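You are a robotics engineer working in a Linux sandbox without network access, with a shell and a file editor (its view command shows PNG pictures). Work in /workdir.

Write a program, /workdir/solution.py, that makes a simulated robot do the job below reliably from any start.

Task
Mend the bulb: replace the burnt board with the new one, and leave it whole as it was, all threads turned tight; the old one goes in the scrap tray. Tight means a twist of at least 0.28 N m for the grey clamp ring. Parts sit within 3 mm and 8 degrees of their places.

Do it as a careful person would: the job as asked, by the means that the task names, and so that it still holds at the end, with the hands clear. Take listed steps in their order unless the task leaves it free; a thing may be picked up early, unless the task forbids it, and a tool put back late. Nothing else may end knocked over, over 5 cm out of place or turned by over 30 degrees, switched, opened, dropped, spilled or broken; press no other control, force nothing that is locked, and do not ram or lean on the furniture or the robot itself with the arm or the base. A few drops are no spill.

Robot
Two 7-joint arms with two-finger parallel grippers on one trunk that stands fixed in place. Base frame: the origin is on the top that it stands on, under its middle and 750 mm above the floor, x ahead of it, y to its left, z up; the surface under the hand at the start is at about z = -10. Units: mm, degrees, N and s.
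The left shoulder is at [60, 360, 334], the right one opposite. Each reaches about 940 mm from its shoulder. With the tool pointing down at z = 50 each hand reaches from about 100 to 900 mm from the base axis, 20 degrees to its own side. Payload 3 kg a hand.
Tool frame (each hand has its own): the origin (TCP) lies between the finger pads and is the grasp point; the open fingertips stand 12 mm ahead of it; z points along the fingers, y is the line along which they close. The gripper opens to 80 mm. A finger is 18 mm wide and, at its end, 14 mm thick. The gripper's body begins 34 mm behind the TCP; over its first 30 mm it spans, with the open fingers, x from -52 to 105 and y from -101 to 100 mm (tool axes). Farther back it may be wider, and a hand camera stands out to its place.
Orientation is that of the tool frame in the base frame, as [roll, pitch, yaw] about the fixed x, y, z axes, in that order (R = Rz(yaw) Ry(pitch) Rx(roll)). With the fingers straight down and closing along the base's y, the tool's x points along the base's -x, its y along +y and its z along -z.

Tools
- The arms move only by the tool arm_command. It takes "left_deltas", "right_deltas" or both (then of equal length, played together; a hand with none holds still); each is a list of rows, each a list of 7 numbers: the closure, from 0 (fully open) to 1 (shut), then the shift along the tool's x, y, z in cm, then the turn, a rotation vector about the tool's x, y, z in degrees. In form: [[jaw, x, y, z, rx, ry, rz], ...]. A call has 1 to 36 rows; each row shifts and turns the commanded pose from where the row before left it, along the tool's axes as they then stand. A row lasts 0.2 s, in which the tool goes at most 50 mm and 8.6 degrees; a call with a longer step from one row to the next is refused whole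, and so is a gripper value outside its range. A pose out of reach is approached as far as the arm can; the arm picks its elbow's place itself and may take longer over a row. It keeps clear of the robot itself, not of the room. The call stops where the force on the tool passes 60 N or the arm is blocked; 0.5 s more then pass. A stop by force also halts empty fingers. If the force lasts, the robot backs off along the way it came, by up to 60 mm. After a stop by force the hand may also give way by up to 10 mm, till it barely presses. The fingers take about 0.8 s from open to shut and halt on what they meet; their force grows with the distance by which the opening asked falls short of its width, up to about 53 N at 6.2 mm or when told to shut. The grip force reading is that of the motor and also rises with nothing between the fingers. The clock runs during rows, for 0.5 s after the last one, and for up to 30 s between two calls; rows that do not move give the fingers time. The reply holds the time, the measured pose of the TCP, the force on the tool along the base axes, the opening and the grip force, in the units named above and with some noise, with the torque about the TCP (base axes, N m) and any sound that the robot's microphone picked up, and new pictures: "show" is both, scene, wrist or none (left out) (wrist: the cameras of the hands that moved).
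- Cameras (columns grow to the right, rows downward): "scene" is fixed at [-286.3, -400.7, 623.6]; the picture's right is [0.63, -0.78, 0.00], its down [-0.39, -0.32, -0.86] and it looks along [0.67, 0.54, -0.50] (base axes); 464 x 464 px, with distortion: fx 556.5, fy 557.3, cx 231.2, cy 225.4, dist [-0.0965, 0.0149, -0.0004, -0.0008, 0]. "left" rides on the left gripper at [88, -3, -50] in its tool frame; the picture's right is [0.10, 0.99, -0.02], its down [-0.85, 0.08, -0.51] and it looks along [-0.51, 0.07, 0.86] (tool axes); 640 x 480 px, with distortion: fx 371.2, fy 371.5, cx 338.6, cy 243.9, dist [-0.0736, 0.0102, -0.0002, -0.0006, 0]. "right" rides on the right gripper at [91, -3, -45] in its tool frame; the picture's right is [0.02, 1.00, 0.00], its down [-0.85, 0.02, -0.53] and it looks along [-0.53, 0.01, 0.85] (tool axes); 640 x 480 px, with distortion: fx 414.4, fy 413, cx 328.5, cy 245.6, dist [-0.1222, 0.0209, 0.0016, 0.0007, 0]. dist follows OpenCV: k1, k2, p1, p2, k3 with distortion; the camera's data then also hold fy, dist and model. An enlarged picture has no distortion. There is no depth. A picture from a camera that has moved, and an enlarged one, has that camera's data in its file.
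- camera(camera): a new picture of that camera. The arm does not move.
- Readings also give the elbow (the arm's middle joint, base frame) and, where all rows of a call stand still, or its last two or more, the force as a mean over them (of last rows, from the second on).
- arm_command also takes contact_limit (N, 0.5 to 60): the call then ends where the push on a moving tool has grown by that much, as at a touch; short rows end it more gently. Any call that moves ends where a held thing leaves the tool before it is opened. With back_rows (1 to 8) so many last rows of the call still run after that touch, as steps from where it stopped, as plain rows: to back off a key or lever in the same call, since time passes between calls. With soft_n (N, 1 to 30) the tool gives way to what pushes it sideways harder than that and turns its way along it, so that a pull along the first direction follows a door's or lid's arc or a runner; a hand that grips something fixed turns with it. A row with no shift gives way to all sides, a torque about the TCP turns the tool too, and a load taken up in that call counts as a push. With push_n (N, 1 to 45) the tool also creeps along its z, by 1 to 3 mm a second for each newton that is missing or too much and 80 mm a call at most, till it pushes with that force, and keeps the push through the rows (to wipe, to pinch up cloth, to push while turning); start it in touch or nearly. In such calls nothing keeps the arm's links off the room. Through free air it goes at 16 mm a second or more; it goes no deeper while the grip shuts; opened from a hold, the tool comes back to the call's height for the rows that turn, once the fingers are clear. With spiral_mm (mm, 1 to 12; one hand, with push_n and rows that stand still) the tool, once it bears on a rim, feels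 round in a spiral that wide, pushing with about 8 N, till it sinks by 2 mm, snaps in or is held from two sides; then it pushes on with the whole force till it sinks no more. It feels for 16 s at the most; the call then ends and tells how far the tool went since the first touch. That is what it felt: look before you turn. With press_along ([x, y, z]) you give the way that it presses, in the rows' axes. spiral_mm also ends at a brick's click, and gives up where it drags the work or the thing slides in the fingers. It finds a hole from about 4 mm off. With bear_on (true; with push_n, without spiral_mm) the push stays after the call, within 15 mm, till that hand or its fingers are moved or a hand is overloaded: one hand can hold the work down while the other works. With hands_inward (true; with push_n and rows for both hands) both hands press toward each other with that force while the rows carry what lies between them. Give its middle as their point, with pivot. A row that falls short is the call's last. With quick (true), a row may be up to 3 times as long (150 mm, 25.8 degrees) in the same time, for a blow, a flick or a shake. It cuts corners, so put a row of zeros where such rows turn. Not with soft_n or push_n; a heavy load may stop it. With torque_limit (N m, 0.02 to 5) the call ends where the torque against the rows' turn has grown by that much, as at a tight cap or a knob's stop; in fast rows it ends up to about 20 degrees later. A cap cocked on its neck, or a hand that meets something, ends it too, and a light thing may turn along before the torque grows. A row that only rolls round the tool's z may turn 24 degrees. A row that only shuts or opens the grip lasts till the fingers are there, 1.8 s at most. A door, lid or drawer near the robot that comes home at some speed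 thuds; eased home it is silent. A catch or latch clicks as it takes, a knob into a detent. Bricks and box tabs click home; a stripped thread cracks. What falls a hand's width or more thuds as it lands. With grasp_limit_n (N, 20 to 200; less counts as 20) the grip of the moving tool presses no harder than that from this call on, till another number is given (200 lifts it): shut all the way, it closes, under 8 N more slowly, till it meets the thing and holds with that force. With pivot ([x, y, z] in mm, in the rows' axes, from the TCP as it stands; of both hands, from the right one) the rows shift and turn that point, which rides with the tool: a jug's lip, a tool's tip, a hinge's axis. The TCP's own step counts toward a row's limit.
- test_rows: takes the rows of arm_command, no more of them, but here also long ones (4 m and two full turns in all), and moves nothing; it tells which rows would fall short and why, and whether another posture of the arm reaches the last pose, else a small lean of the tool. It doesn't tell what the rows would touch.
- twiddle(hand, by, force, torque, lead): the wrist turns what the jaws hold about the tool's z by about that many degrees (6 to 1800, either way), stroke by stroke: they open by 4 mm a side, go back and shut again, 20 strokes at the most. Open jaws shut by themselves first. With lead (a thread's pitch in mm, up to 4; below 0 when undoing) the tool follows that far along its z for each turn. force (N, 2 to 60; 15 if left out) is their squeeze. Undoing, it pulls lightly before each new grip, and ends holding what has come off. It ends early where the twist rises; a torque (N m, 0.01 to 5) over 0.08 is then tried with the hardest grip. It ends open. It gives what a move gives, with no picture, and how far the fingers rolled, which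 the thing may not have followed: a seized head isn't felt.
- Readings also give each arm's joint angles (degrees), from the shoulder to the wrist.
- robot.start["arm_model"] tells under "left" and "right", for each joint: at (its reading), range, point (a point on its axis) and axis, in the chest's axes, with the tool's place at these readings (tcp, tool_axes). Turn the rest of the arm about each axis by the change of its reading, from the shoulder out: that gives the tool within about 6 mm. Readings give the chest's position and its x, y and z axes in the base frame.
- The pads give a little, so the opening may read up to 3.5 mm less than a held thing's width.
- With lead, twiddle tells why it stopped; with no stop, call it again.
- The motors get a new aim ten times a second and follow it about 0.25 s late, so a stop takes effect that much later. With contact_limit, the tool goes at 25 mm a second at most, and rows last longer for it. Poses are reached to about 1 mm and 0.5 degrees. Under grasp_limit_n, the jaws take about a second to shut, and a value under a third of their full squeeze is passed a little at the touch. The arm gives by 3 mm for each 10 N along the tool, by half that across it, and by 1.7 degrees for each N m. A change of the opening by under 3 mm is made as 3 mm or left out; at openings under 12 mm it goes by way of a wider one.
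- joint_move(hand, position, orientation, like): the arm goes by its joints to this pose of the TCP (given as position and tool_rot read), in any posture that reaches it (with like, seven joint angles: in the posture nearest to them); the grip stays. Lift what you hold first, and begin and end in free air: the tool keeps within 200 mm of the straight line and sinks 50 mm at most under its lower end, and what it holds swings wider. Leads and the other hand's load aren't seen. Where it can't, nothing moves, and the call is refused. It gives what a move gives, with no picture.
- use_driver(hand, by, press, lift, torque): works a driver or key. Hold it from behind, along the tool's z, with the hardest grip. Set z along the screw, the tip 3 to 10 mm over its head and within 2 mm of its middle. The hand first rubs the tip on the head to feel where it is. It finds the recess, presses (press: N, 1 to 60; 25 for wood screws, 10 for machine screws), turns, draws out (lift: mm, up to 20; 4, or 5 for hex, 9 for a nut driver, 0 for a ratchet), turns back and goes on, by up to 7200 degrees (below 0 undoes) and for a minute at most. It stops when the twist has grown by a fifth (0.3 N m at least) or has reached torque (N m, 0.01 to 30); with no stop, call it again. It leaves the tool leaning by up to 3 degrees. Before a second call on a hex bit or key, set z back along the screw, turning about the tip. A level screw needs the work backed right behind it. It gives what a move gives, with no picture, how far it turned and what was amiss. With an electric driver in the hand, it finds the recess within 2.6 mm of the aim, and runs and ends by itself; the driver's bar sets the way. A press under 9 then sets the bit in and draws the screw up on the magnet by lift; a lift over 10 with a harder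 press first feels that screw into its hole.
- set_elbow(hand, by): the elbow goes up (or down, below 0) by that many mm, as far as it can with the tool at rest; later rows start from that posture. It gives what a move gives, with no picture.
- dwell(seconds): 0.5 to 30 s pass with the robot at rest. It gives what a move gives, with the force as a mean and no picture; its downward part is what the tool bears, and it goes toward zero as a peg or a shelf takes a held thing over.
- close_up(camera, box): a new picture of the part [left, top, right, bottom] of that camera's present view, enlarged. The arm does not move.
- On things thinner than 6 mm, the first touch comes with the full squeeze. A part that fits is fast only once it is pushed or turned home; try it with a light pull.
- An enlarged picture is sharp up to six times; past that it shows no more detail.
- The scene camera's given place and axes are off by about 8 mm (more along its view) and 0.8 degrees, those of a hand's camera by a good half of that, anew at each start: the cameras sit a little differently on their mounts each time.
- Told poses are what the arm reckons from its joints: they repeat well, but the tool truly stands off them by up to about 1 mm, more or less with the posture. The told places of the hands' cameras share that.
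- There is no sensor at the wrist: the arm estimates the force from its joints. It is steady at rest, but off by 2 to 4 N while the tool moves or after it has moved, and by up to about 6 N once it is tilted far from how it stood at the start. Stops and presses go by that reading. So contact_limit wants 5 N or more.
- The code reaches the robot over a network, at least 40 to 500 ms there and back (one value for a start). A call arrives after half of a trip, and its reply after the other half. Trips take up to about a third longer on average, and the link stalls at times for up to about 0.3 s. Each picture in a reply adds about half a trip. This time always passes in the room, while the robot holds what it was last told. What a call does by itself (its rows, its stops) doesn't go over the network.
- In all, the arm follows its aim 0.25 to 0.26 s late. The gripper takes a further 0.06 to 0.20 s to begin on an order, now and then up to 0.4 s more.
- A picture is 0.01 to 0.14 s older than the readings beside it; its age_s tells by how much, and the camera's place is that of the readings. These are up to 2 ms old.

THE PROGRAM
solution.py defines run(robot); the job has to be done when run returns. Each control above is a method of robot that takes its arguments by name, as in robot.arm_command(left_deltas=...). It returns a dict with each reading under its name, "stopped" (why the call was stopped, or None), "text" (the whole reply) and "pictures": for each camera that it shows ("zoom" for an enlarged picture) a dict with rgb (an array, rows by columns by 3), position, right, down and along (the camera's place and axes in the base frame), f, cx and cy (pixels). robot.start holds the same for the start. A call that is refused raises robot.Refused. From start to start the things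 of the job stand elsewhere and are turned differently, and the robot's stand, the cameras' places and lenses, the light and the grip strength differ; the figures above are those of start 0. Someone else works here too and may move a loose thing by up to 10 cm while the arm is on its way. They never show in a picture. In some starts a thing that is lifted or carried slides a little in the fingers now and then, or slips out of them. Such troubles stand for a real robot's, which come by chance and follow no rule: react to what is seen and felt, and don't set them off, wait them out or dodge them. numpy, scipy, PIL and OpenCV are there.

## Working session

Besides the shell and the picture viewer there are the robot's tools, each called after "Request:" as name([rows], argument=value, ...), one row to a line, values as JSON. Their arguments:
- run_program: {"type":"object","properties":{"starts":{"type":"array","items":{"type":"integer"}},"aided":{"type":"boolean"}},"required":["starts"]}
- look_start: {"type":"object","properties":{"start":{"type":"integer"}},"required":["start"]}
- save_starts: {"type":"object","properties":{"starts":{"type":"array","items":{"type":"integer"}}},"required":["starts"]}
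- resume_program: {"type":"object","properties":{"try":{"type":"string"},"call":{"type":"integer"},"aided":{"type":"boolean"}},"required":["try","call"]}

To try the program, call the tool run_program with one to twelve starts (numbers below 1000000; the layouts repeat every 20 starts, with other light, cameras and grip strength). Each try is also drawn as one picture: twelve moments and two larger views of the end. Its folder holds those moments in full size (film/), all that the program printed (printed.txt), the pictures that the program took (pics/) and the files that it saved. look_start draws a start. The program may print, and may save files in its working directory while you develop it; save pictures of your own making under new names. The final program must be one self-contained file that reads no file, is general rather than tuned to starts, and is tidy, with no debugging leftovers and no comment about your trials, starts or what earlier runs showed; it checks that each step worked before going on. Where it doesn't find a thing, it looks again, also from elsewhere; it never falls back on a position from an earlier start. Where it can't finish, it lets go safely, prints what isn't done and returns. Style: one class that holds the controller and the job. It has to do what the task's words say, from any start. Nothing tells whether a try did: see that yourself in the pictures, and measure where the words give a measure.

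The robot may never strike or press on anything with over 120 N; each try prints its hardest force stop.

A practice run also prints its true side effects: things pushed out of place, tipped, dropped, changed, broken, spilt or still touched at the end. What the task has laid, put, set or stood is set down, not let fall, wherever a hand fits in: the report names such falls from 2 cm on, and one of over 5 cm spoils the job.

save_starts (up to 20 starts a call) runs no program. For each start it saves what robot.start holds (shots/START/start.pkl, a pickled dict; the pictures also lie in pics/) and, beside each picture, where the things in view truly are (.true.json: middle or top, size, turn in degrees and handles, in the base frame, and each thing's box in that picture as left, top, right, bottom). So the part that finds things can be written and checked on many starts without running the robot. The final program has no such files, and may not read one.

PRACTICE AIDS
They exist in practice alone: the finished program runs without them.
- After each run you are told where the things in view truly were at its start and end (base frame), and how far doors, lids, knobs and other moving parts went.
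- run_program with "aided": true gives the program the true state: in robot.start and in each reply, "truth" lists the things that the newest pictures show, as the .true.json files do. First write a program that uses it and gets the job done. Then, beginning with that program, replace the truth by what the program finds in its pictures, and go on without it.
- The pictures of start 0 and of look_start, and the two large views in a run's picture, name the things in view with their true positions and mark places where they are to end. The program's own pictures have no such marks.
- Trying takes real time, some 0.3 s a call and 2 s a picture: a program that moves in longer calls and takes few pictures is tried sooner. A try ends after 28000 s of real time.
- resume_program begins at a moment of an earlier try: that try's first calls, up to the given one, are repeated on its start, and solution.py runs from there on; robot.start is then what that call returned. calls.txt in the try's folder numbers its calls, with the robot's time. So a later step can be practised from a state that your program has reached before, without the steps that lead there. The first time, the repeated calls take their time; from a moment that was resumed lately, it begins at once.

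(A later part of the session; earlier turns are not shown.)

```bash
cd /workdir/dev; cat p4_job.py
```

```text
    def search(self, part, views):
        """Takes a closer look at what in the views is most like a part; tells whether that is it."""
        spots = self.sightings(part, views) + [self.bulb[:3, 3] + [0, 0, 20], self.tray[:3, 3] + [0, 0, 15]]
        guesses = sorted((self.recognise(part, views, spot) for spot in spots), key=lambda guess: -guess[1])
        for spot in [transform(place, part.middle) for place, likeness in guesses[:3] if likeness > 0.28]:
            with suppress(RuntimeError):
                place, likeness = self.recognise(part, self.look_around(spot, 165, 3), spot)
                if likeness > part.least_likeness:
                    part.place, part.last_seen = place, spot
                    return True
        return False

    def locate(self, part):
        """A part's place. If it is lost, it is looked for where it was last seen, then all over the bench."""
        near = np.r_[part.last_seen[:2], self.table + 30]
        if part.place is None and not (self.search(part, self.look_around(near, 270, 3))
                                       or self.search(part, self.sweep(SURVEY))):
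            raise RuntimeError(f"the {part.name} is not to be seen")
        return part.place

    def confirm(self, part):
        """Looks whether a part is still in its place, and sets that more exactly."""
        view = self.look_closely(transform(part.place, part.middle), 1.25 * part.radius + 14)
        place = None
        if part is self.new and slant(part.place) < 30:
            place = self.fit_leds(view, part.place, [8, 8, 2, 3, 3, 30])
        else:
            fits = [self.fit([view], part.tubes, part.place, [4, 4, 0.7, 1, 1, 1, 0], reach=reach)
                    for reach in (1.5, 4, 9)]
            fitted, _, support = max(fits, key=lambda fit: fit[2])
            if support > 0.65:
                place = fitted
        part.place, part.last_seen = place, part.place[:3, 3]
        return place is not None

    def inspect_held(self):
        """Measures how the held part sits in the fingers, as it may have slid."""
        part, tool = self.held, hand_frame(self.measured())
        guess = tool @ self.in_hand
        view = self.look_closely(transform(guess, part.middle * (part is self.dome)), part.radius + 10)
        if part is self.new and self.width() < part.radius:
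            place = self.fit_leds(view, guess, [4, 2, 4, 1, 6, 30], tool[:3, :3])
        else:
            # The dome gives in the grip, and looks narrower for it.
            squash = np.diag([1, min(self.width() / part.grip_width, 1) if part is self.dome else 1, 1, 1])
            spread = [1 if part is self.dome else 3, 1, 3, 0.3, 3, 3, 0]
            fits = [self.fit([view], part.tubes, tool @ squash @ frame([0, 0, z], [0, pitch, 0]) @ self.in_hand,
                             spread, tool[:3, :3], 2.5) for z, pitch in product((0, 4, 8), (0, -7, 7, -14, 14))]
            place, _, support = max(fits, key=lambda fit: fit[2] + 0.06 * (fit is fits[0]))
            place = tool @ inv(tool @ squash) @ place if support > 0.6 else None
        if place is not None:
            self.in_hand = inv(tool) @ place
        return place is not None

    # ------------------------------------------------------------------ handling parts

    def off_axis(self, part):
        return norm(transform(self.locate(part), part.middle)[:2] - self.bulb[:2, 3])

    def on_bulb(self, part, height, tolerance):
        """Whether a part stands level on the bulb's axis, its foot about a height over the flange."""
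        return (self.off_axis(part) < max(tolerance, 2.2) and slant(part.place) < 3 + tolerance
                and abs(part.place[2, 3] - self.bulb[2, 3] - height * self.size) < tolerance)

    def grasps(self, part):
        """Hand poses that grip a part across its axis, what each costs, and the part's width there.

        The cost grows with the slant that the part would still have when set down again.
        Askew grips are a last resort, to get a part out of a corner.
        """
        upright = slant(part.place) < 40
        if upright:
            point, width = [0, 0, part.grip_height], part.grip_width
        else:
            point, width = part.middle * (part.grip_width > part.radius), 2 * part.radius
        axis, skin = part.place[:3, 2], transform(part.place, part.skin)
        yaws = YAWS if abs(axis[2]) > 0.985 else heading(axis) + np.arange(-360, 361, 30)
        poses = np.array([(*transform(part.place, point), yaw, tilt, 0) for yaw in yaws for tilt in range(-30, 61, 5)])
        back = -hand_frame(poses)[:, :3, 2]
        poses[:, :3] += back * np.maximum(((skin - poses[0, :3]) @ back.T).max(0) - 30, 0)[:, None]
        poses[:, 2] = np.maximum(poses[:, 2], max(skin[:, 2].min(), self.table) + tip_drop(poses) + 3)
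        leaning = np.degrees(np.arctan2(circle(1, 0, poses[:, 3]) @ axis, axis[2]))
        level = wrap(poses[:, 4] - leaning)
        costs = 1.5 * abs(level - np.clip(level, -30, 50)) + (0.6 if upright else 0.1) * abs(level)
        askew = abs(circle(1, 0, poses[:, 3] + 90) @ axis)
        return poses, costs + (askew > 0.18) * (200 + 20 * askew), width

    def pick_up(self, part, extra_cost=None):
        """Grips a part wherever it lies and lifts it."""
        for _ in range(4):
            before = transform(self.locate(part), part.middle)
            poses, costs, width = self.grasps(part)
            opening, lift = min(width + 22 - 2 * self.retries, 80), 20 + 0.5 * part.height
            if extra_cost is not None:
                costs += extra_cost(poses)
            if part.last_yaw is not None:
                costs += np.minimum(0.5 * abs(poses[:, 3] - part.last_yaw), 10)
            self.set_jaws(opening)
            pose = self.approach(poses, self.merits(poses, opening, part, lift) - costs, lift)
            if self.confirm(part):
                shift = transform(part.place, part.middle) - before
                if norm(shift) < 6:
                    pose[:3] += shift
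                    self.close_on(part, pose, width)
                    return self.lift_off(part)
        raise RuntimeError(f"the {part.name} does not stay where it was seen")

    def close_on(self, part, pose, width):
        """Lowers the open fingers around a part and shuts them."""
        self.drive(pose + (self.aim[2] - pose[2]) * UP)
        touched = self.feel_down(pose, 9, 5) and self.aim[2] > pose[2] + 3
        if not touched:
            self.set_jaws(0, 45 if part is self.dome and not self.retries else 200)
        if touched or not (0.8 * width - 1 if slant(part.place) < 40 else 8) < self.width() < width + 5:
            part.place = None
            raise RuntimeError(f"the fingers did not get hold of the {part.name}")

    def lift_off(self, part):
        """Draws the gripped part up off whatever it sits on."""
        self.in_hand = inv(hand_frame(self.measured())) @ part.place
        self.in_hand[1, 3] = 0
        self.held, self.held_width, part.place = part, self.width(), None
        self.drive(self.aim + 16 * UP, step=2)
        self.drive(self.aim + 26 * UP, step=9)

    def placings(self, points, yaws, tilts):
        """Hand poses that set the held part down with its foot over these points."""
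        poses = np.array([(*point, yaw, tilt, 0) for point, yaw, tilt in product(points, yaws, tilts)], float)
        parts = hand_frame(poses * [0, 0, 0, 1, 1, 1]) @ self.in_hand
        drop = -parts[:, 2, 3] - (parts[:, 2, :3] @ self.held.skin.T).min(1)
        poses[:, :3] += np.c_[-parts[:, :2, 3], np.maximum(drop, tip_drop(poses) + 2)]
        return poses

    def level_tilt(self):
        """The hand's tilt at which the held part is upright."""
        return np.degrees(np.arctan2(self.in_hand[0, 2], -self.in_hand[2, 2]))

    def lower(self, pose):
        """Lowers the held part until it rests on something; gives how far above the pose that is."""
        self.drive(pose + (self.aim[2] - pose[2]) * UP)
        self.feel_down(pose + 12 * UP, 9, 5)
        if not self.feel_down(pose - 10 * UP, 6, 1.5):
            raise RuntimeError(f"nothing takes the weight of the {self.held.name}")
        return self.aim[2] - pose[2]

    def release(self, floor):
        """Opens the fingers, leaving the part on a floor of that height, and draws them up clear of it."""
        part, self.held = self.held, None
        part.place, part.last_yaw = hand_frame(self.measured()) @ self.in_hand, None
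        if slant(part.place) < 50:
            # A slanted part rights itself: a board about the grip on its post, the others about their foot.
            pivot = transform(part.place, [0, 0, part.grip_height * (self.held_width < part.radius)])
            part.place, part.last_yaw = frame(pivot, [0, 0, heading(part.place[:3, 0])]), self.aim[3]
        part.place[2, 3] += floor - transform(part.place, part.skin)[:, 2].min()
        self.set_jaws(self.held_width + 20)
        self.drive(self.aim + (22 + 0.5 * part.height) * UP, step=12)

    def park(self):
        """Sets the held part down on a free spot of the table, as nearly upright as the hand can."""
        part = self.held
        spots = self.layer(0)[::4, ::4].reshape(-1, 3)
        aside = norm(spots[:, :2] - self.bulb[:2, 3], axis=1)
        spots = spots[(aside > 115) & (aside < 400) & (self.room(spots + [0, 0, 10]) > part.radius + 20)]
        if not len(spots):
            raise RuntimeError("there is no free spot on the table")
        level = self.level_tilt()
        tilts = [level] if -20 < level < 40 else np.clip(level, [-33, -30, -26, -22], [55, 50, 45, 40])
        poses = self.placings(spots, YAWS[::3], tilts)
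        merits = self.merits(poses, 80, part, 30) - self.parking_cost(poses) - 4 * abs(poses[:, 4] - level)
        if len(tilts) > 1:
            # A part that does not get upright at once will need another grip, from the other side.
            free = np.isfinite(merits)
            regrips = [poses[free] + half * YAW for half in (-180, 0, 180)]
            for regrip, sign in zip(regrips, (1, -1, 1)):
                regrip[:, 4] = np.where(sign * regrip[:, 4] > 0, 45, -25)
            merits[free] += np.max([self.merits(regrip, 80, part, 30) for regrip in regrips], 0).clip(-60)
        self.lower(self.approach(poses, merits, 30))
        self.release(self.table)
        self.confirm(part)

    def parking_cost(self, poses):
        """Low for spots in easy reach, near the bulb, in the open and away from the other parts."""
        spots = poses[:, :2]
        costs = (0.04 * norm(spots - self.bulb[:2, 3], axis=1)
                 + 0.15 * np.maximum(norm(spots - EASY_REACH, axis=1), 150)
                 - 0.15 * np.minimum(self.room(poses[:, :3] * [1, 1, 0] + [0, 0, 150]), 150))
        for place in (self.dome.place, self.ring.place, self.new.place, self.tray):
            if place is not None:
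                costs += 0.2 * np.maximum(135 - norm(spots - place[:2, 3], axis=1), 0)
        return costs

    def fetch(self, part, most_tilt, extra_cost=None):
        """Gets a part upright into the fingers, first standing it up elsewhere if need be."""
        for _ in range(6):
            self.pick_up(part, extra_cost)
            square = abs(self.in_hand[1, 2]) < 0.2 and abs(self.held_width - part.grip_width) < 10
            if square and abs(self.level_tilt()) < most_tilt:
                return
            self.park()
        raise RuntimeError(f"the {part.name} could not be stood upright")

    def set_on_bulb(self, part, rest):
        """Fetches the ring or the dome and sets it on the bulb, turned as it was, its foot at a height."""
        self.fetch(part, 12)
        foot = [self.bulb[:3, 3] + [0, 0, rest]]
        poses = self.placings(foot, YAWS, [self.level_tilt()])
        costs = np.minimum(0.5 * abs(heading((hand_frame(poses) @ self.in_hand)[:, :3, 0])), 12)
        yaw = self.approach(poses, self.merits(poses, 80, part, 42) - costs, 42)[3]
        for offset in (0, 0, 2.5, -2.5):
            self.inspect_held()
            pose = self.placings(foot + circle(offset, 0, yaw), [yaw], [self.level_tilt()])[0]
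            if self.lower(pose) < 7 and part is self.ring:
                self.feel_for_thread()
            if self.aim[2] < pose[2] + 3.5:
                self.release(foot[0][2])
                if self.confirm(part) and self.on_bulb(part, rest, 3.5):
                    return
                break
            self.drive(pose + 42 * UP, step=9, grasp_limit_n=45)
        raise RuntimeError(f"the {part.name} does not sit square on the bulb")

    # ------------------------------------------------------------------ the ring's thread

    def feel_for_thread(self):
        """Feels round with the lightly held ring until it sinks no more, so that it is not let go on the rim."""
        self.set_jaws(0, 25)
        for _ in range(3):
            height = self.measured()[2]
            if self.drive(push_n=8, spiral_mm=4) and self.aim[2] > height - 1.2:
                return

    def reach_for_ring(self, undoing):
        """Puts the open fingers around the ring; gives the yaws at which a stroke begins and ends."""
        yaws = YAWS if undoing else YAWS[::-1]
        poses = np.array([(*self.bulb[:2, 3], self.ring.place[2, 3] + self.ring.grip_height, yaw, 0, 0) for yaw in yaws])
        merits = np.r_[self.merits(poses, 72, self.ring, 35), [-np.inf] * 12]
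        spans = np.arange(3, 13)
        strokes = np.array([[merits[first:first + span + 1].min() + 2 * span for span in spans] for first in range(len(yaws))])
        self.set_jaws(72)
        start = self.approach(poses, strokes.max(1), 35)
        if self.feel_down(start, 9, 5):
            raise RuntimeError("the fingers do not go around the ring")
        first = abs(yaws - start[3]).argmin()
        for span in spans[strokes[first].argmax()::-1]:
            if self.allowed([poses[first + span]]):
                return yaws[first], yaws[first + span]
        raise RuntimeError("there is no room to turn the ring")

    def turn_ring(self, angle, turn, press=0.0, pull=0.0, **limits):
        """Turns the gripped ring along its thread, pressing first or pulling last; a positive angle undoes it."""
        start = self.aim - press * UP
        end = start + angle * (YAW + UP * THREAD_PITCH / 360)
        return self.drive(start, end, end + pull * UP, turn=turn, **limits)

    def grip_ring(self, yaw, rise, force):
        """Takes a new grip on the ring, which stands by a rise above its home."""
        if self.opening < self.ring.grip_width:
            self.set_jaws(self.ring.grip_width + 14)
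        axis = self.bulb[:3, 3] + [0, 0, self.ring.grip_height + rise]
        self.drive(np.r_[axis, self.aim[3], 0, 0], np.r_[axis, yaw, 0, 0], turn=22)
        self.set_jaws(0, force)
        if abs(self.width() - self.ring.grip_width) > 5:
            self.ring.place = None
            raise RuntimeError("the fingers did not get hold of the ring")

    def unscrew_ring(self):
        """Turns the ring stroke by stroke until it follows a light pull, and lifts it off."""
        start, end = self.reach_for_ring(undoing=True)
        for turned in np.arange(0, 1800, end - start):
            self.grip_ring(start, min(turned / 360 * THREAD_PITCH, THREAD_LENGTH), 200)
            height = self.measured()[2]
            self.turn_ring(end - start, 20, pull=3.5)
            rise = self.measured()[2] - height
            if rise > 2.3:
                self.ring.place = frame([*self.measured()[:2], self.bulb[2, 3] + THREAD_LENGTH + rise])
                return self.lift_off(self.ring)
        raise RuntimeError("the ring does not come off")

    def tighten_ring(self, yaw):
        """Turns on in small steps with a firm grip, which slips once the ring is home.

        Gives the twist, in N m, that two of the readings bear out.
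        """
        self.grip_ring(yaw, 0, 200 if self.retries else 48)
        twists = [self.read("moment")[2]]
        while len(twists) < 13 and min(twists[-2:]) - twists[0] < 3.5 * TIGHT_TORQUE:
            self.turn_ring(-2.4, 3)
            twists.append(self.read("moment")[2])
        self.set_jaws(self.ring.grip_width + 14)
        return sorted(twists)[-2] - max(twists[0], self.read("moment")[2])

    def screw_ring_down(self):
        """Runs the ring down its thread with a light grip until it resists, then tightens it."""
        start, end = self.reach_for_ring(undoing=False)
        for turned in np.arange(0, 2000, start - end):
            self.grip_ring(start, 1, 25)
            resisted = self.turn_ring(end - start, 12, press=0.8, torque_limit=0.35)
            if (resisted or turned > 950) and all(self.tighten_ring(start) > 1.3 * TIGHT_TORQUE for _ in range(2)):
                self.set_jaws(80)
                return self.drive(self.aim + 33 * UP, step=12)
        raise RuntimeError("the ring does not get tight")

    # ------------------------------------------------------------------ the steps of the job

    def stow_left_arm(self):
        self.take_over("left")
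        self.drive(REST)
        with suppress(self.robot.Refused):
            self.reply = self.robot.joint_move(hand="left", position=REST[:3].tolist(),
                                               orientation=[180, 0, 180], like=REST_JOINTS)
        self.take_over("right")

    def survey(self):
        """Checks the camera, finds the bulb, the tray and the new board, and maps all else."""
        views = []
        for shift in (0, 30):
            views += self.sweep(SURVEY + [-shift, -shift, 2 * shift, 0, 0, 0])
            self.learn_colours(views)
            self.calibrate(views)
            if self.find_bulb(views) and self.find_tray(views):
                break
        else:
            raise RuntimeError("the bulb and the scrap tray are not both to be seen")
        self.make_parts()
        self.carve(views)
        self.chart()
        near = self.look_around(self.bulb[:3, 3] + [0, 0, 20], 200, 3)
        self.calibrate(views + near)
        self.bulb, growth, _ = self.fit(near, np.multiply(HEAD, self.size), self.bulb, [2, 2, 2, 0, 0, 0, 0.02], reach=2)
        self.size *= growth
        self.make_parts()
        self.search(self.new, views + near)
        self.carve(near)
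        self.chart()

    def make_parts(self):
        self.dome = self.make_part("dome", DOME, "milky", 0.68, grip_height=27, grip_width=57)
        self.ring = self.make_part("clamp ring", RING, "grey", 0.48, grip_height=15.5, grip_width=50)
        self.old = self.make_part("burnt board", BOARD, "burnt", 0.56, grip_height=21.5, grip_width=11.5)
        self.new = self.make_part("new board", BOARD, "new", 0.66, grip_height=21.5, grip_width=11.5)
        self.parts = [self.dome, self.ring, self.old, self.new]
        self.dome.place = self.ring.place = self.bulb
        self.old.place = self.bulb @ frame([0, 0, SEAT_HEIGHT * self.size])

    def remove_dome(self):
        if self.off_axis(self.dome) < 100:
            self.pick_up(self.dome)
            self.park()

    def measure_ring(self):
        """Takes the bulb's axis from the ring, now that it is in sight."""
        views = self.look_around(self.bulb[:3, 3] + self.ring.middle, 150, 2, 42)
        place, _, support = self.fit(views, self.ring.tubes, self.bulb, [2, 2, 1, 0, 0, 0, 0.01], reach=2)
        if support < 0.65:
            raise RuntimeError("the clamp ring is not to be seen on the bulb")
        self.bulb = frame([*place[:2, 3], min(place[2, 3], self.bulb[2, 3] + 0.7)])
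        self.ring.place, self.old.place = place, self.bulb @ frame([0, 0, SEAT_HEIGHT * self.size])

    def remove_ring(self):
        if self.on_bulb(self.ring, 1.5, 4):
            self.unscrew_ring()
        elif self.off_axis(self.ring) < 100:
            self.pick_up(self.ring)
        if self.held is not None:
            self.park()

    def over_tray(self, point):
        """Whether the camera shows the tray's opening all around a board that is over this point."""
        view = self.look()
        around = circle(self.old.radius + 3, self.table + 22, np.arange(0, 360, 10)) + point * [1, 1, 0]
        visible, red, burnt = self.sample(view, around, self.masks(view)["red"], self.masks(view)["burnt"])
        return (red & visible).sum() > 8 and (red | burnt)[visible].mean() > 0.85

    def scrap_old_board(self):
        part = self.old
        inside = abs(transform(inv(self.tray), transform(self.locate(part), part.middle)))
        if (inside < [*self.tray_half - 12, 24]).all():
            return
        self.pick_up(part)
        for _ in range(3):
            play = np.maximum(self.tray_half - part.radius - 14, 0)
            spots = transform(self.tray, [(x * play[0], y * play[1], 4) for x, y in product((0, -1, 1), repeat=2)])
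            level = np.clip(self.level_tilt(), -20, 40)
            poses = self.placings(spots, YAWS, level + np.arange(-30, 31, 5))
            costs = (0.8 * abs(poses[:, 4] - level) + 0.1 * norm(poses[:, :2] - self.tray[:2, 3], axis=1)
                     + 0.03 * abs(poses[:, 3] - self.aim[3]))
            pose = self.approach(poses, self.merits(poses, self.held_width + 20, part, 50) - costs, 50)
            if self.over_tray((hand_frame(pose) @ self.in_hand)[:3, 3]):
                self.lower(pose)
                self.release(self.table + 4)
                if self.confirm(part) and self.over_tray(part.place[:3, 3]):
                    return
                break
            self.find_tray(self.look_around(self.tray[:3, 3], 320, 3))
        raise RuntimeError("the burnt board is not seen in the scrap tray")

    def measure_pins(self):
        views = self.look_around(self.bulb[:3, 3] + [0, 0, 8], 135, 3, 34)
        self.seat = self.find_pins(views)
        if self.seat is None:
            raise RuntimeError("the two pins are not to be seen")

    def seating_cost(self, grasps):
        """How awkward it would be to seat the new board after each of these grasps."""
        yaws = wrap(grasps[:, 3] + heading(self.seat[:3, 0]) - heading(self.new.place[:3, 0]), 180)
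        poses = grasps.copy()
        poses[:, :3], poses[:, 3] = self.seat[:3, 3] + [0, 0, self.new.grip_height], yaws
        return -np.max([self.merits(poses + half * YAW, 32) for half in (-180, 0, 180)], 0).clip(-30)

    def seatings(self):
        """The hand poses that put the held board's holes on the pins."""
        tilt = self.level_tilt()
        holes = (hand_frame([0, 0, 0, 0, tilt, 0]) @ self.in_hand)[:3, 0]
        yaw = wrap(heading(self.seat[:3, 0]) - heading(holes), 180)
        return self.placings([self.seat[:3, 3]], yaw + np.array([-180, 0, 180]), [tilt])

    def fit_new_board(self):
        part = self.new
        self.set_jaws(34)
        self.look_around(transform(self.locate(part), part.middle), 170, 1)
        self.confirm(part)
        if self.on_bulb(part, SEAT_HEIGHT, 2):
            return
        self.fetch(part, 23, self.seating_cost)
        poses = self.seatings()
        self.approach(poses, self.merits(poses, 32, part, 24) - 0.03 * abs(poses[:, 3] - self.aim[3]), 24)
        for offset in [(0, 0, 0)] * 2 + list(circle(1.2, 0, [0, 180, 90, 270])):
            if not self.inspect_held():
                break
            poses = self.seatings()
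            pose = poses[abs(poses[:, 3] - self.aim[3]).argmin()] + np.r_[offset, 0, 0, 0]
            if self.lower(pose) < 3.2:
                self.release(self.seat[2, 3])
                if self.confirm(part) and self.on_bulb(part, SEAT_HEIGHT, 2):
                    return
                break
            self.drive(pose + 20 * UP, step=6)
        raise RuntimeError("the new board does not sit on its pins")

    def fit_ring(self):
        if not self.on_bulb(self.ring, 2, 4):
            self.set_on_bulb(self.ring, THREAD_LENGTH)
        self.screw_ring_down()
        self.ring.place = self.bulb
        if not (self.confirm(self.ring) and self.on_bulb(self.ring, 0, 2)):
            self.remove_ring()
            raise RuntimeError("the ring got tight before it was home")

    def fit_dome(self):
        if not self.on_bulb(self.dome, 1, 3):
            self.set_on_bulb(self.dome, 1)
        if not self.snapped:
            self.press_dome()
        if not (self.snapped and self.confirm(self.dome) and self.on_bulb(self.dome, 0, 2.5)):
            self.remove_dome()
            raise RuntimeError("the dome did not snap home")

    def press_dome(self):
        """Presses on the middle of the dome with both fingertips until it snaps home."""
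        self.set_jaws(13)
        poses = np.array([(*self.bulb[:3, 3] + [0, 0, self.dome.height + 12], yaw, 0, 0) for yaw in YAWS])
        pose = self.approach(poses, self.merits(poses, 13, self.dome, 12) - 0.1 * abs(YAWS - self.aim[3]), 12)
        unloaded = self.read("contact_force")
        self.feel_down(pose - 3 * UP, 6, 2)
        for _ in range(16):
            force = self.read("contact_force") - unloaded
            if self.snapped or force[2] > 48:
                break
            self.drive(self.aim + [*0.1 * force[:2], -1.5, 0, 0, 0])
        self.drive(self.aim + 35 * UP, step=8)
        self.set_jaws(80)

    def withdraw(self):
        self.travel(SURVEY[2] * [1, 1, 1, 1, 0, 0])

    def let_go(self):
        """After a mishap: sets down what the hand holds, opens the fingers and draws them clear."""
        for action in (self.park, self.set_down_here, self.draw_clear):
            if (self.held is None) == (action == self.draw_clear):
                try:
                    action()
                except self.mishaps as trouble:
                    print(f"While letting go: {trouble}")

    def set_down_here(self):
        part = self.held
        self.feel_down(self.aim + (self.table - self.aim[2]) * UP)
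        self.release(transform(hand_frame(self.measured()) @ self.in_hand, part.skin)[:, 2].min())
        self.confirm(part)

    def draw_clear(self):
        self.set_jaws(self.width() + 16)
        self.drive(self.aim + np.clip(200 - self.aim[2], 0, 45) * UP, step=10)

    def attempt(self, step):
        """Does a step, starting it afresh after each mishap; tells whether it got done."""
        for self.retries in range(6):
            try:
                for part in self.parts:
                    self.locate(part)
                step()
                return True
            except self.mishaps as trouble:
                print(f"Mishap: {trouble}")
                self.let_go()
        return False

    def mend(self):
        steps = [(self.stow_left_arm, "take the left arm out of the way"),
                 (self.survey, "look over the bench"),
                 (self.chart, "find the new board"),
                 (self.remove_dome, "take the dome off"),
                 (self.measure_ring, "find the clamp ring"),
                 (self.remove_ring, "unscrew the clamp ring"),
                 (self.scrap_old_board, "put the burnt board in the scrap tray"),
                 (self.measure_pins, "find the pins"),
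                 (self.fit_new_board, "seat the new board"),
                 (self.fit_ring, "screw the clamp ring tight"),
                 (self.fit_dome, "snap the dome on"),
                 (self.withdraw, "take the hand away")]
        for number, (step, _) in enumerate(steps):
            if not self.attempt(step):
                print("Not done: " + "; ".join(words for _, words in steps[number:]))
                return
        print("The bulb is mended and the burnt board is in the scrap tray.")


def run(robot):
    BulbMender(robot).mend()
```

```bash
cd /workdir; grep -n "STEP\|Mishap" runs/037_start71/log.txt; awk '/STEP measure_pins/{f=1} f' runs/037_start71/log.txt | cut -c1-230 | head -70
```

```text
1:STEP stow_left_arm call 0
6:STEP survey call 4
44:STEP chart call 56
45:STEP remove_dome call 56
65:STEP measure_ring call 74
71:STEP remove_ring call 80
115:STEP scrap_old_board call 123
135:STEP measure_pins call 143
143:STEP fit_new_board call 152
227:Mishap: the hand finds no free way
282:Mishap: the hand finds no free way
327:Mishap: the hand finds no free way
377:Mishap: the hand finds no free way
432:Mishap: the hand finds no free way
482:Mishap: the hand finds no free way
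STEP measure_pins call 143
   #145 t265.5 n10 [266.6, 82.9, 156.9] [-180.0, -0.1, 0.2] F [-2.0, 0.6, -0.4] Mz 0.09 w 30.2 0.2 q [76, 6, -11, 139, 2, 33, -116]
APPROACH look_around [265.5  82.8 156.8 180.    0.    0. ] 184/400 clear 89 slack 45
   #148 t270.5 n18 [298.0, 81.9, 161.3] [-179.7, 14.9, -100.0] F [-1.9, 1.3, -0.2] Mz 0.05 w 30.2 0.0 q [82, 6, -18, 145, 22, 15, -36]
APPROACH look_around [298.   82.5 161.   80.  -15.    0. ] 184/400 clear 70 slack 110
   #151 t274.4 n14 [298.1, 72.8, 160.9] [-180.0, 14.9, 180.0] F [-0.9, 1.1, -0.5] Mz -0.08 w 30.2 0.0 q [111, 8, -47, 142, -16, 25, 78]
APPROACH look_around [297.8  72.3 161.    0.  -15.    0. ] 184/400 clear 89 slack 23
BULB [291.8  77.5  73.4] ax[ 0.   0.  57.3] yaw0.0 size 0.972 table -7.0 seat [292.   77.8  78.9] ax[ 0.  -0.  57.3] yaw-86.7 mount [-3.   2.9 -5. ] 
STEP fit_new_board call 152
   #153 t276.2 n1 [298.0, 72.9, 160.9] [-180.0, 14.9, 180.0] F [-0.9, 1.0, -0.4] Mz -0.07 w 34.2 0.1 q [111, 8, -47, 142, -16, 25, 78] grasp_l200
   #155 t279.4 n11 [370.4, -68.3, 110.7] [179.8, 0.0, -140.0] F [-1.4, 0.9, -0.1] Mz 0.08 w 34.2 0.1 q [99, 10, -52, 151, 20, 24, -11]
APPROACH look_around [370.4 -68.8 110.4  40.    0.    0. ] 105/400 clear 33 slack 87
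CONFIRM 31 new board [358.  -69.7  -6.9] ax[ 0.1 -0.  57.3] yaw-105.8 was [357.6 -70.1  -6.4] sup 1.00 TRUE [358.0, -70.0] [-7.0, 13.0] tilt0 yaw74.0
   #158 t281.1 n1 [370.5, -68.4, 110.7] [179.8, 0.0, -140.0] F [-1.4, 0.8, -0.1] Mz 0.09 w 34.2 0.1 q [99, 10, -52, 151, 20, 24, -11] grasp_l200
   #160 t282.7 n3 [359.0, -68.9, 110.5] [-179.8, -0.1, -130.1] F [-0.8, 0.6, -1.0] Mz -0.01 w 34.2 0.0 q [99, 8, -51, 152, 15, 23, -16]
   #161 t286.4 n15 [358.2, -69.4, 45.1] [-179.8, -0.2, -130.1] F [-0.8, 0.7, 0.4] Mz 0.11 w 34.2 0.1 q [83, 21, -30, 149, 40, 16, -34] contact14
   #162 set_elbow 10.0 [124.0, -185.9, 603.1] -> [141.1, -199.9, 607.1] [358.7, -69.5, 45.0] 34.2 0.2 q [73, 19, -22, 149, 30, 14, -27] 1.2000000000000455 None
APPROACH pick_up [358.  -69.7  14.   50.    0.    0. ] 229/931 clear 28 slack 96
CONFIRM 32 new board None was [358.  -69.7  -6.9] sup 1.00 TRUE [424.0, -62.0] [-7.0, 13.0] tilt0 yaw73.0
   #165 t290.7 n9 [342.1, -102.2, 219.5] [-179.9, -0.1, -139.9] F [-0.9, 1.2, -0.2] Mz 0.08 w 34.2 0.1 q [74, -21, -34, 156, -17, 43, 15]
APPROACH look_around [ 341.9 -101.7  219.1   40.     0.     0. ] 123/400 clear 54 slack 88
   #168 t296.5 n23 [338.8, -55.0, 221.2] [-179.8, -15.3, 0.0] F [-1.2, 0.5, -0.6] Mz -0.02 w 34.2 0.2 q [95, -22, -47, 155, -47, 39, -94]
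   #169 set_elbow 14.109499690591178 [127.0, -425.9, 646.8] -> [99.9, -403.9, 655.0] [338.7, -55.0, 221.0] 34.2 0.1 q [81, -18, -33, 156, -39, 35, -100] 1.3000000000000114 None
APPROACH look_around [339.1 -55.5 220.9 180.   15.    0. ] 123/400 clear 40 slack 34
   #172 t305.4 n32 [275.3, -54.5, 204.2] [-179.9, 15.1, 159.8] F [-1.1, -0.5, 1.0] Mz 0.17 w 34.2 0.0 q [48, -18, 10, 160, -19, 36, 94]
APPROACH look_around [275.5 -54.8 203.9 -20.  -15.    0. ] 123/400 clear 55 slack 6
far RECOGNISE 35 new board [420. -60.  -2.] [423.3 -61.7  -6.1] ax[-2.3  2.3 57.2] yaw0.0 q 0.69 TRUE [424.0, -62.0] [-7.0, 13.0] tilt0 yaw73.0
far RECOGNISE 35 new board [290.  65.  88.] [289.8  66.8  82.5] ax[ -8.3 -15.8  54.4] yaw-0.1 q 0.31 TRUE [424.0, -62.0] [-7.0, 13.0] tilt0 yaw73.0
far RECOGNISE 35 new board [280. 115.  38.] [290.8 117.3  51. ] ax[  2.5 -57.2   1.1] yaw2.8 q 0.18 TRUE [424.0, -62.0] [-7.0, 13.0] tilt0 yaw73.0
far RECOGNISE 35 new board [ 500. -215.   18.] [ 499.6 -217.2    7.8] ax[-17.7 -48.2 -25.4] yaw-28.0 q 0.40 TRUE [424.0, -62.0] [-7.0, 13.0] tilt0 yaw73.0
far RECOGNISE 35 new board [475. 155.  -2.] [482.5 147.9  -6.4] ax[-0.6  1.2 57.3] yaw0.0 q 0.33 TRUE [424.0, -62.0] [-7.0, 13.0] tilt0 yaw73.0
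far RECOGNISE 35 new board [160. 135.   8.] [157.6 132.4  13.6] ax[ 20.7 -34.6 -40.7] yaw41.1 q 0.35 TRUE [424.0, -62.0] [-7.0, 13.0] tilt0 yaw73.0
far RECOGNISE 35 new board [ 685. -220.   -2.] [ 646.3 -188.9   14.2] ax[-33.1  -2.5 -46.7] yaw179.5 q 0.20 TRUE [424.0, -62.0] [-7.0, 13.0] tilt0 yaw73.0
far RECOGNISE 35 new board [291.8  77.5  93.4] [289.9  66.7  82.5] ax[ -8.5 -15.7  54.4] yaw-0.1 q 0.31 TRUE [424.0, -62.0] [-7.0, 13.0] tilt0 yaw73.0
far RECOGNISE 35 new board [182.2 -14.1   8. ] [182.2 -14.1   8. ] ax[ 0.   0.  57.3] yaw0.0 q 0.00 TRUE [424.0, -62.0] [-7.0, 13.0] tilt0 yaw73.0
   #175 t330.1 n9 [408.9, -68.2, 106.3] [179.9, 15.0, -179.8] F [-1.0, 0.4, -0.1] Mz 0.08 w 34.2 0.1 q [40, 9, -4, 149, -43, 11, 78]
APPROACH look_around [409.7 -68.9 106.6   0.  -15.    0. ] 42/400 clear 28 slack 46
   #178 t338.2 n34 [366.0, -31.7, 306.4] [179.9, -29.9, -19.8] F [-2.3, 0.8, -0.6] Mz -0.03 w 34.2 0.0 q [65, -18, -9, 144, -41, 53, -78]
   #179 t345.9 n35 [363.9, -31.0, 135.0] [179.9, -29.8, -19.9] F [-0.9, 0.6, -0.6] Mz 0.26 w 34.2 0.0 q [61, 4, -9, 147, -60, 32, -55] contact14
   #180 t348.8 n11 [363.4, -30.8, 86.3] [179.9, -29.8, -19.9] F [-2.1, -0.3, 0.8] Mz 0.25 w 34.2 0.1 q [64, 13, -13, 145, -67, 27, -46] contact14
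APPROACH look_around [366.1 -32.6  85.9 160.   30.    0. ] 42/400 clear 41 slack 58
   #183 t357.1 n35 [411.7, -72.9, 239.9] [-179.9, 15.3, -160.1] F [-1.8, -1.3, 0.2] Mz 0.16 w 34.2 0.0 q [44, -13, -5, 153, -14, 26, 31]
   #184 t358.8 n5 [411.9, -73.2, 106.8] [-179.9, 15.2, -160.1] F [-1.9, 1.8, -0.8] Mz -0.03 w 34.2 0.0 q [42, 9, -8, 152, -37, 4, 51]
APPROACH look_around [413.1 -73.  106.6  20.  -15.    0. ] 42/400 clear 26 slack 69
NEAR RECOGNISE 38 new board [422.9 -61.3   4.1] [423.4 -61.7  -6.1] ax[-1.  -0.4 57.3] yaw-0.0 q 0.88 TRUE [424.0, -62.0] [-7.0, 13.0] tilt0 yaw73.0
   #186 t363.4 n1 [411.9, -73.2, 107.0] [-179.9, 15.2, -160.1] F [-1.9, 1.8, -0.9] Mz -0.04 w 34.2 0.1 q [42, 9, -8, 152, -37, 4, 51] grasp_l200
   #188 t365.4 n5 [423.3, -61.0, 107.5] [179.9, 25.1, -180.0] F [-0.7, -0.7, 0.2] Mz 0.02 w 34.2 0.0 q [75, 14, -40, 146, -68, 6, 105]
   #189 t368.9 n14 [422.9, -61.4, 46.1] [179.8, 25.0, 180.0] F [-1.8, -0.3, -0.4] Mz 0.1 w 34.2 0.0 q [90, 36, -53, 142, -65, -11, 113] contact14
   #190 set_elbow 28.088927020313122 [127.1, -131.9, 559.0] -> [123.9, -134.9, 562.1] [423.2, -61.0, 45.7] 34.2 0.0 q [90, 35, -51, 146, -47, -11, 97] 1.3000000000000114 None
APPROACH pick_up [423.1 -61.9  14.8   0.  -25.    0. ] 24/931 clear 23 slack 46
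CONFIRM 39 new board [424.2 -61.4  -6.9] ax[ 0.1 -0.1 57.3] yaw-106.9 was [423.4 -61.7  -6.1] sup 0.88 TRUE [424.0, -62.0] [-7.0, 13.0] tilt0 yaw73.0
   #192 t371.7 n2 [423.1, -61.0, 45.6] [179.8, 25.0, -179.9] F [-1.1, 0.3, -0.3] Mz 0.03 w 34.2 0.0 q [90, 35, -51, 146, -47, -11, 97]
   #193 t374.0 n8 [423.2, -61.7, 14.5] [179.8, 25.0, 180.0] F [-0.7, 1.6, 0.7] Mz 0.03 w 34.2 0.0 q [89, 43, -49, 144, -44, -16, 98] contact9
   #194 t375.5 n1 [423.2, -61.7, 14.6] [179.8, 25.0, -179.9] F [-0.7, 1.5, 0.9] Mz 0.03 w 10.1 62.9 q [89, 43, -49, 144, -44, -16, 98] grasp_l200
   #195 t378.0 n9 [423.7, -61.4, 30.1] [179.8, 25.0, -179.9] F [-1.6, -0.4, -1.4] Mz -0.14 w 10.1 63.4 q [89, 39, -50, 145, -45, -14, 96]
   #196 t379.7 n4 [422.7, -61.6, 55.9] [179.9, 25.0, -179.9] F [-2.6, 1.6, -1.1] Mz -0.19 w 10.4 63.2 q [90, 32, -52, 147, -46, -9, 94]
   #197 set_elbow 22.366189859097403 [123.0, -146.1, 572.1] -> [123.0, -146.1, 572.1] [422.7, -61.5, 55.9] 10.4 62.9 q [90, 32, -52, 147, -46, -9, 94] 2.400000000000034 None
   #199 t386.5 n17 [299.6, -100.3, 55.8] [-180.0, 25.2, -60.0] F [-0.3, -0.4, -1.3] Mz 0.01 w 10.4 63.0 q [25, 28, -4, 141, -114, -30, 18]
   #200 t388.0 n4 [299.8, -100.5, 45.1] [-179.9, 25.3, -60.1] F [-1.8, 1.5, -0.6] Mz 0.13 w 10.4 63.3 q [21, 30, 0, 141, -114, -28, 17] contact14
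   #201 set_elbow 52.62602114503443 [275.0, -276.0, 565.3] -> [275.0, -276.0, 565.3] [299.8, -100.5, 45.2] 10.4 62.9 q [21, 30, -1, 141, -114, -28, 17] 1.0 None
APPROACH park [ 300.5 -100.9   14.5  120.   -25.1    0. ] 2414/32436 clear 26 slack 34
   #202 t390.1 n2 [299.8, -100.5, 45.2] [-179.9, 25.3, -60.0] F [-1.8, 1.4, -0.5] Mz 0.13 w 10.4 63.0 q [21, 30, -1, 141, -114, -28, 17]
   #203 t391.8 n5 [300.1, -100.3, 27.1] [-179.9, 25.3, -60.0] F [-1.5, 1.0, -0.2] Mz 0.22 w 10.4 62.7 q [18, 33, 1, 141, -111, -26, 12] contact9 the right forearm leant on something, up to 4 N
   #204 t394.7 n16 [300.5, -101.3, 14.6] [180.0, 25.3, -60.0] F [-1.0, 1.0, 2.1] Mz 0.15 w 10.4 63.2 q [16, 35, 2, 141, -108, -24, 8] contact6 the right forearm leant on something, up to 15 N stopped in row 11 (right hand): the fo
LOWER 0.1
   #205 t396.0 n1 [299.9, -100.1, 14.7] [179.9, 24.8, -60.1] F [-1.1, 1.1, 1.8] Mz 0.13 w 30.2 0.1 q [17, 35, 2, 140, -109, -24, 9] grasp_l200
   #206 t397.6 n4 [299.7, -100.3, 47.0] [179.9, 24.8, -60.1] F [-1.3, -0.9, -0.9] Mz -0.15 w 30.2 0.1 q [23, 30, -2, 141, -115, -28, 18]
CONFIRM 40 new board [299.1 -99.2  -6.7] ax[ 0.1  0.  57.3] yaw12.9 was [ 300.  -100.4   -7. ] sup 0.88 TRUE [300.0, -99.0] [-7.0, 13.0] tilt0 yaw-167.0
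   #208 t399.5 n1 [299.8, -100.3, 46.8] [179.9, 24.8, -60.1] F [-1.3, -0.9, -0.9] Mz -0.15 w 33.3 0.1 q [23, 30, -2, 141, -115, -28, 18] grasp_l200
   #209 set_elbow 53.46315011573574 [271.9, -271.9, 566.0] -> [271.9, -271.9, 566.0] [299.8, -100.3, 46.8] 33.3 0.1 q [23, 30, -2, 141, -115, -28, 18] 1.0 None
```

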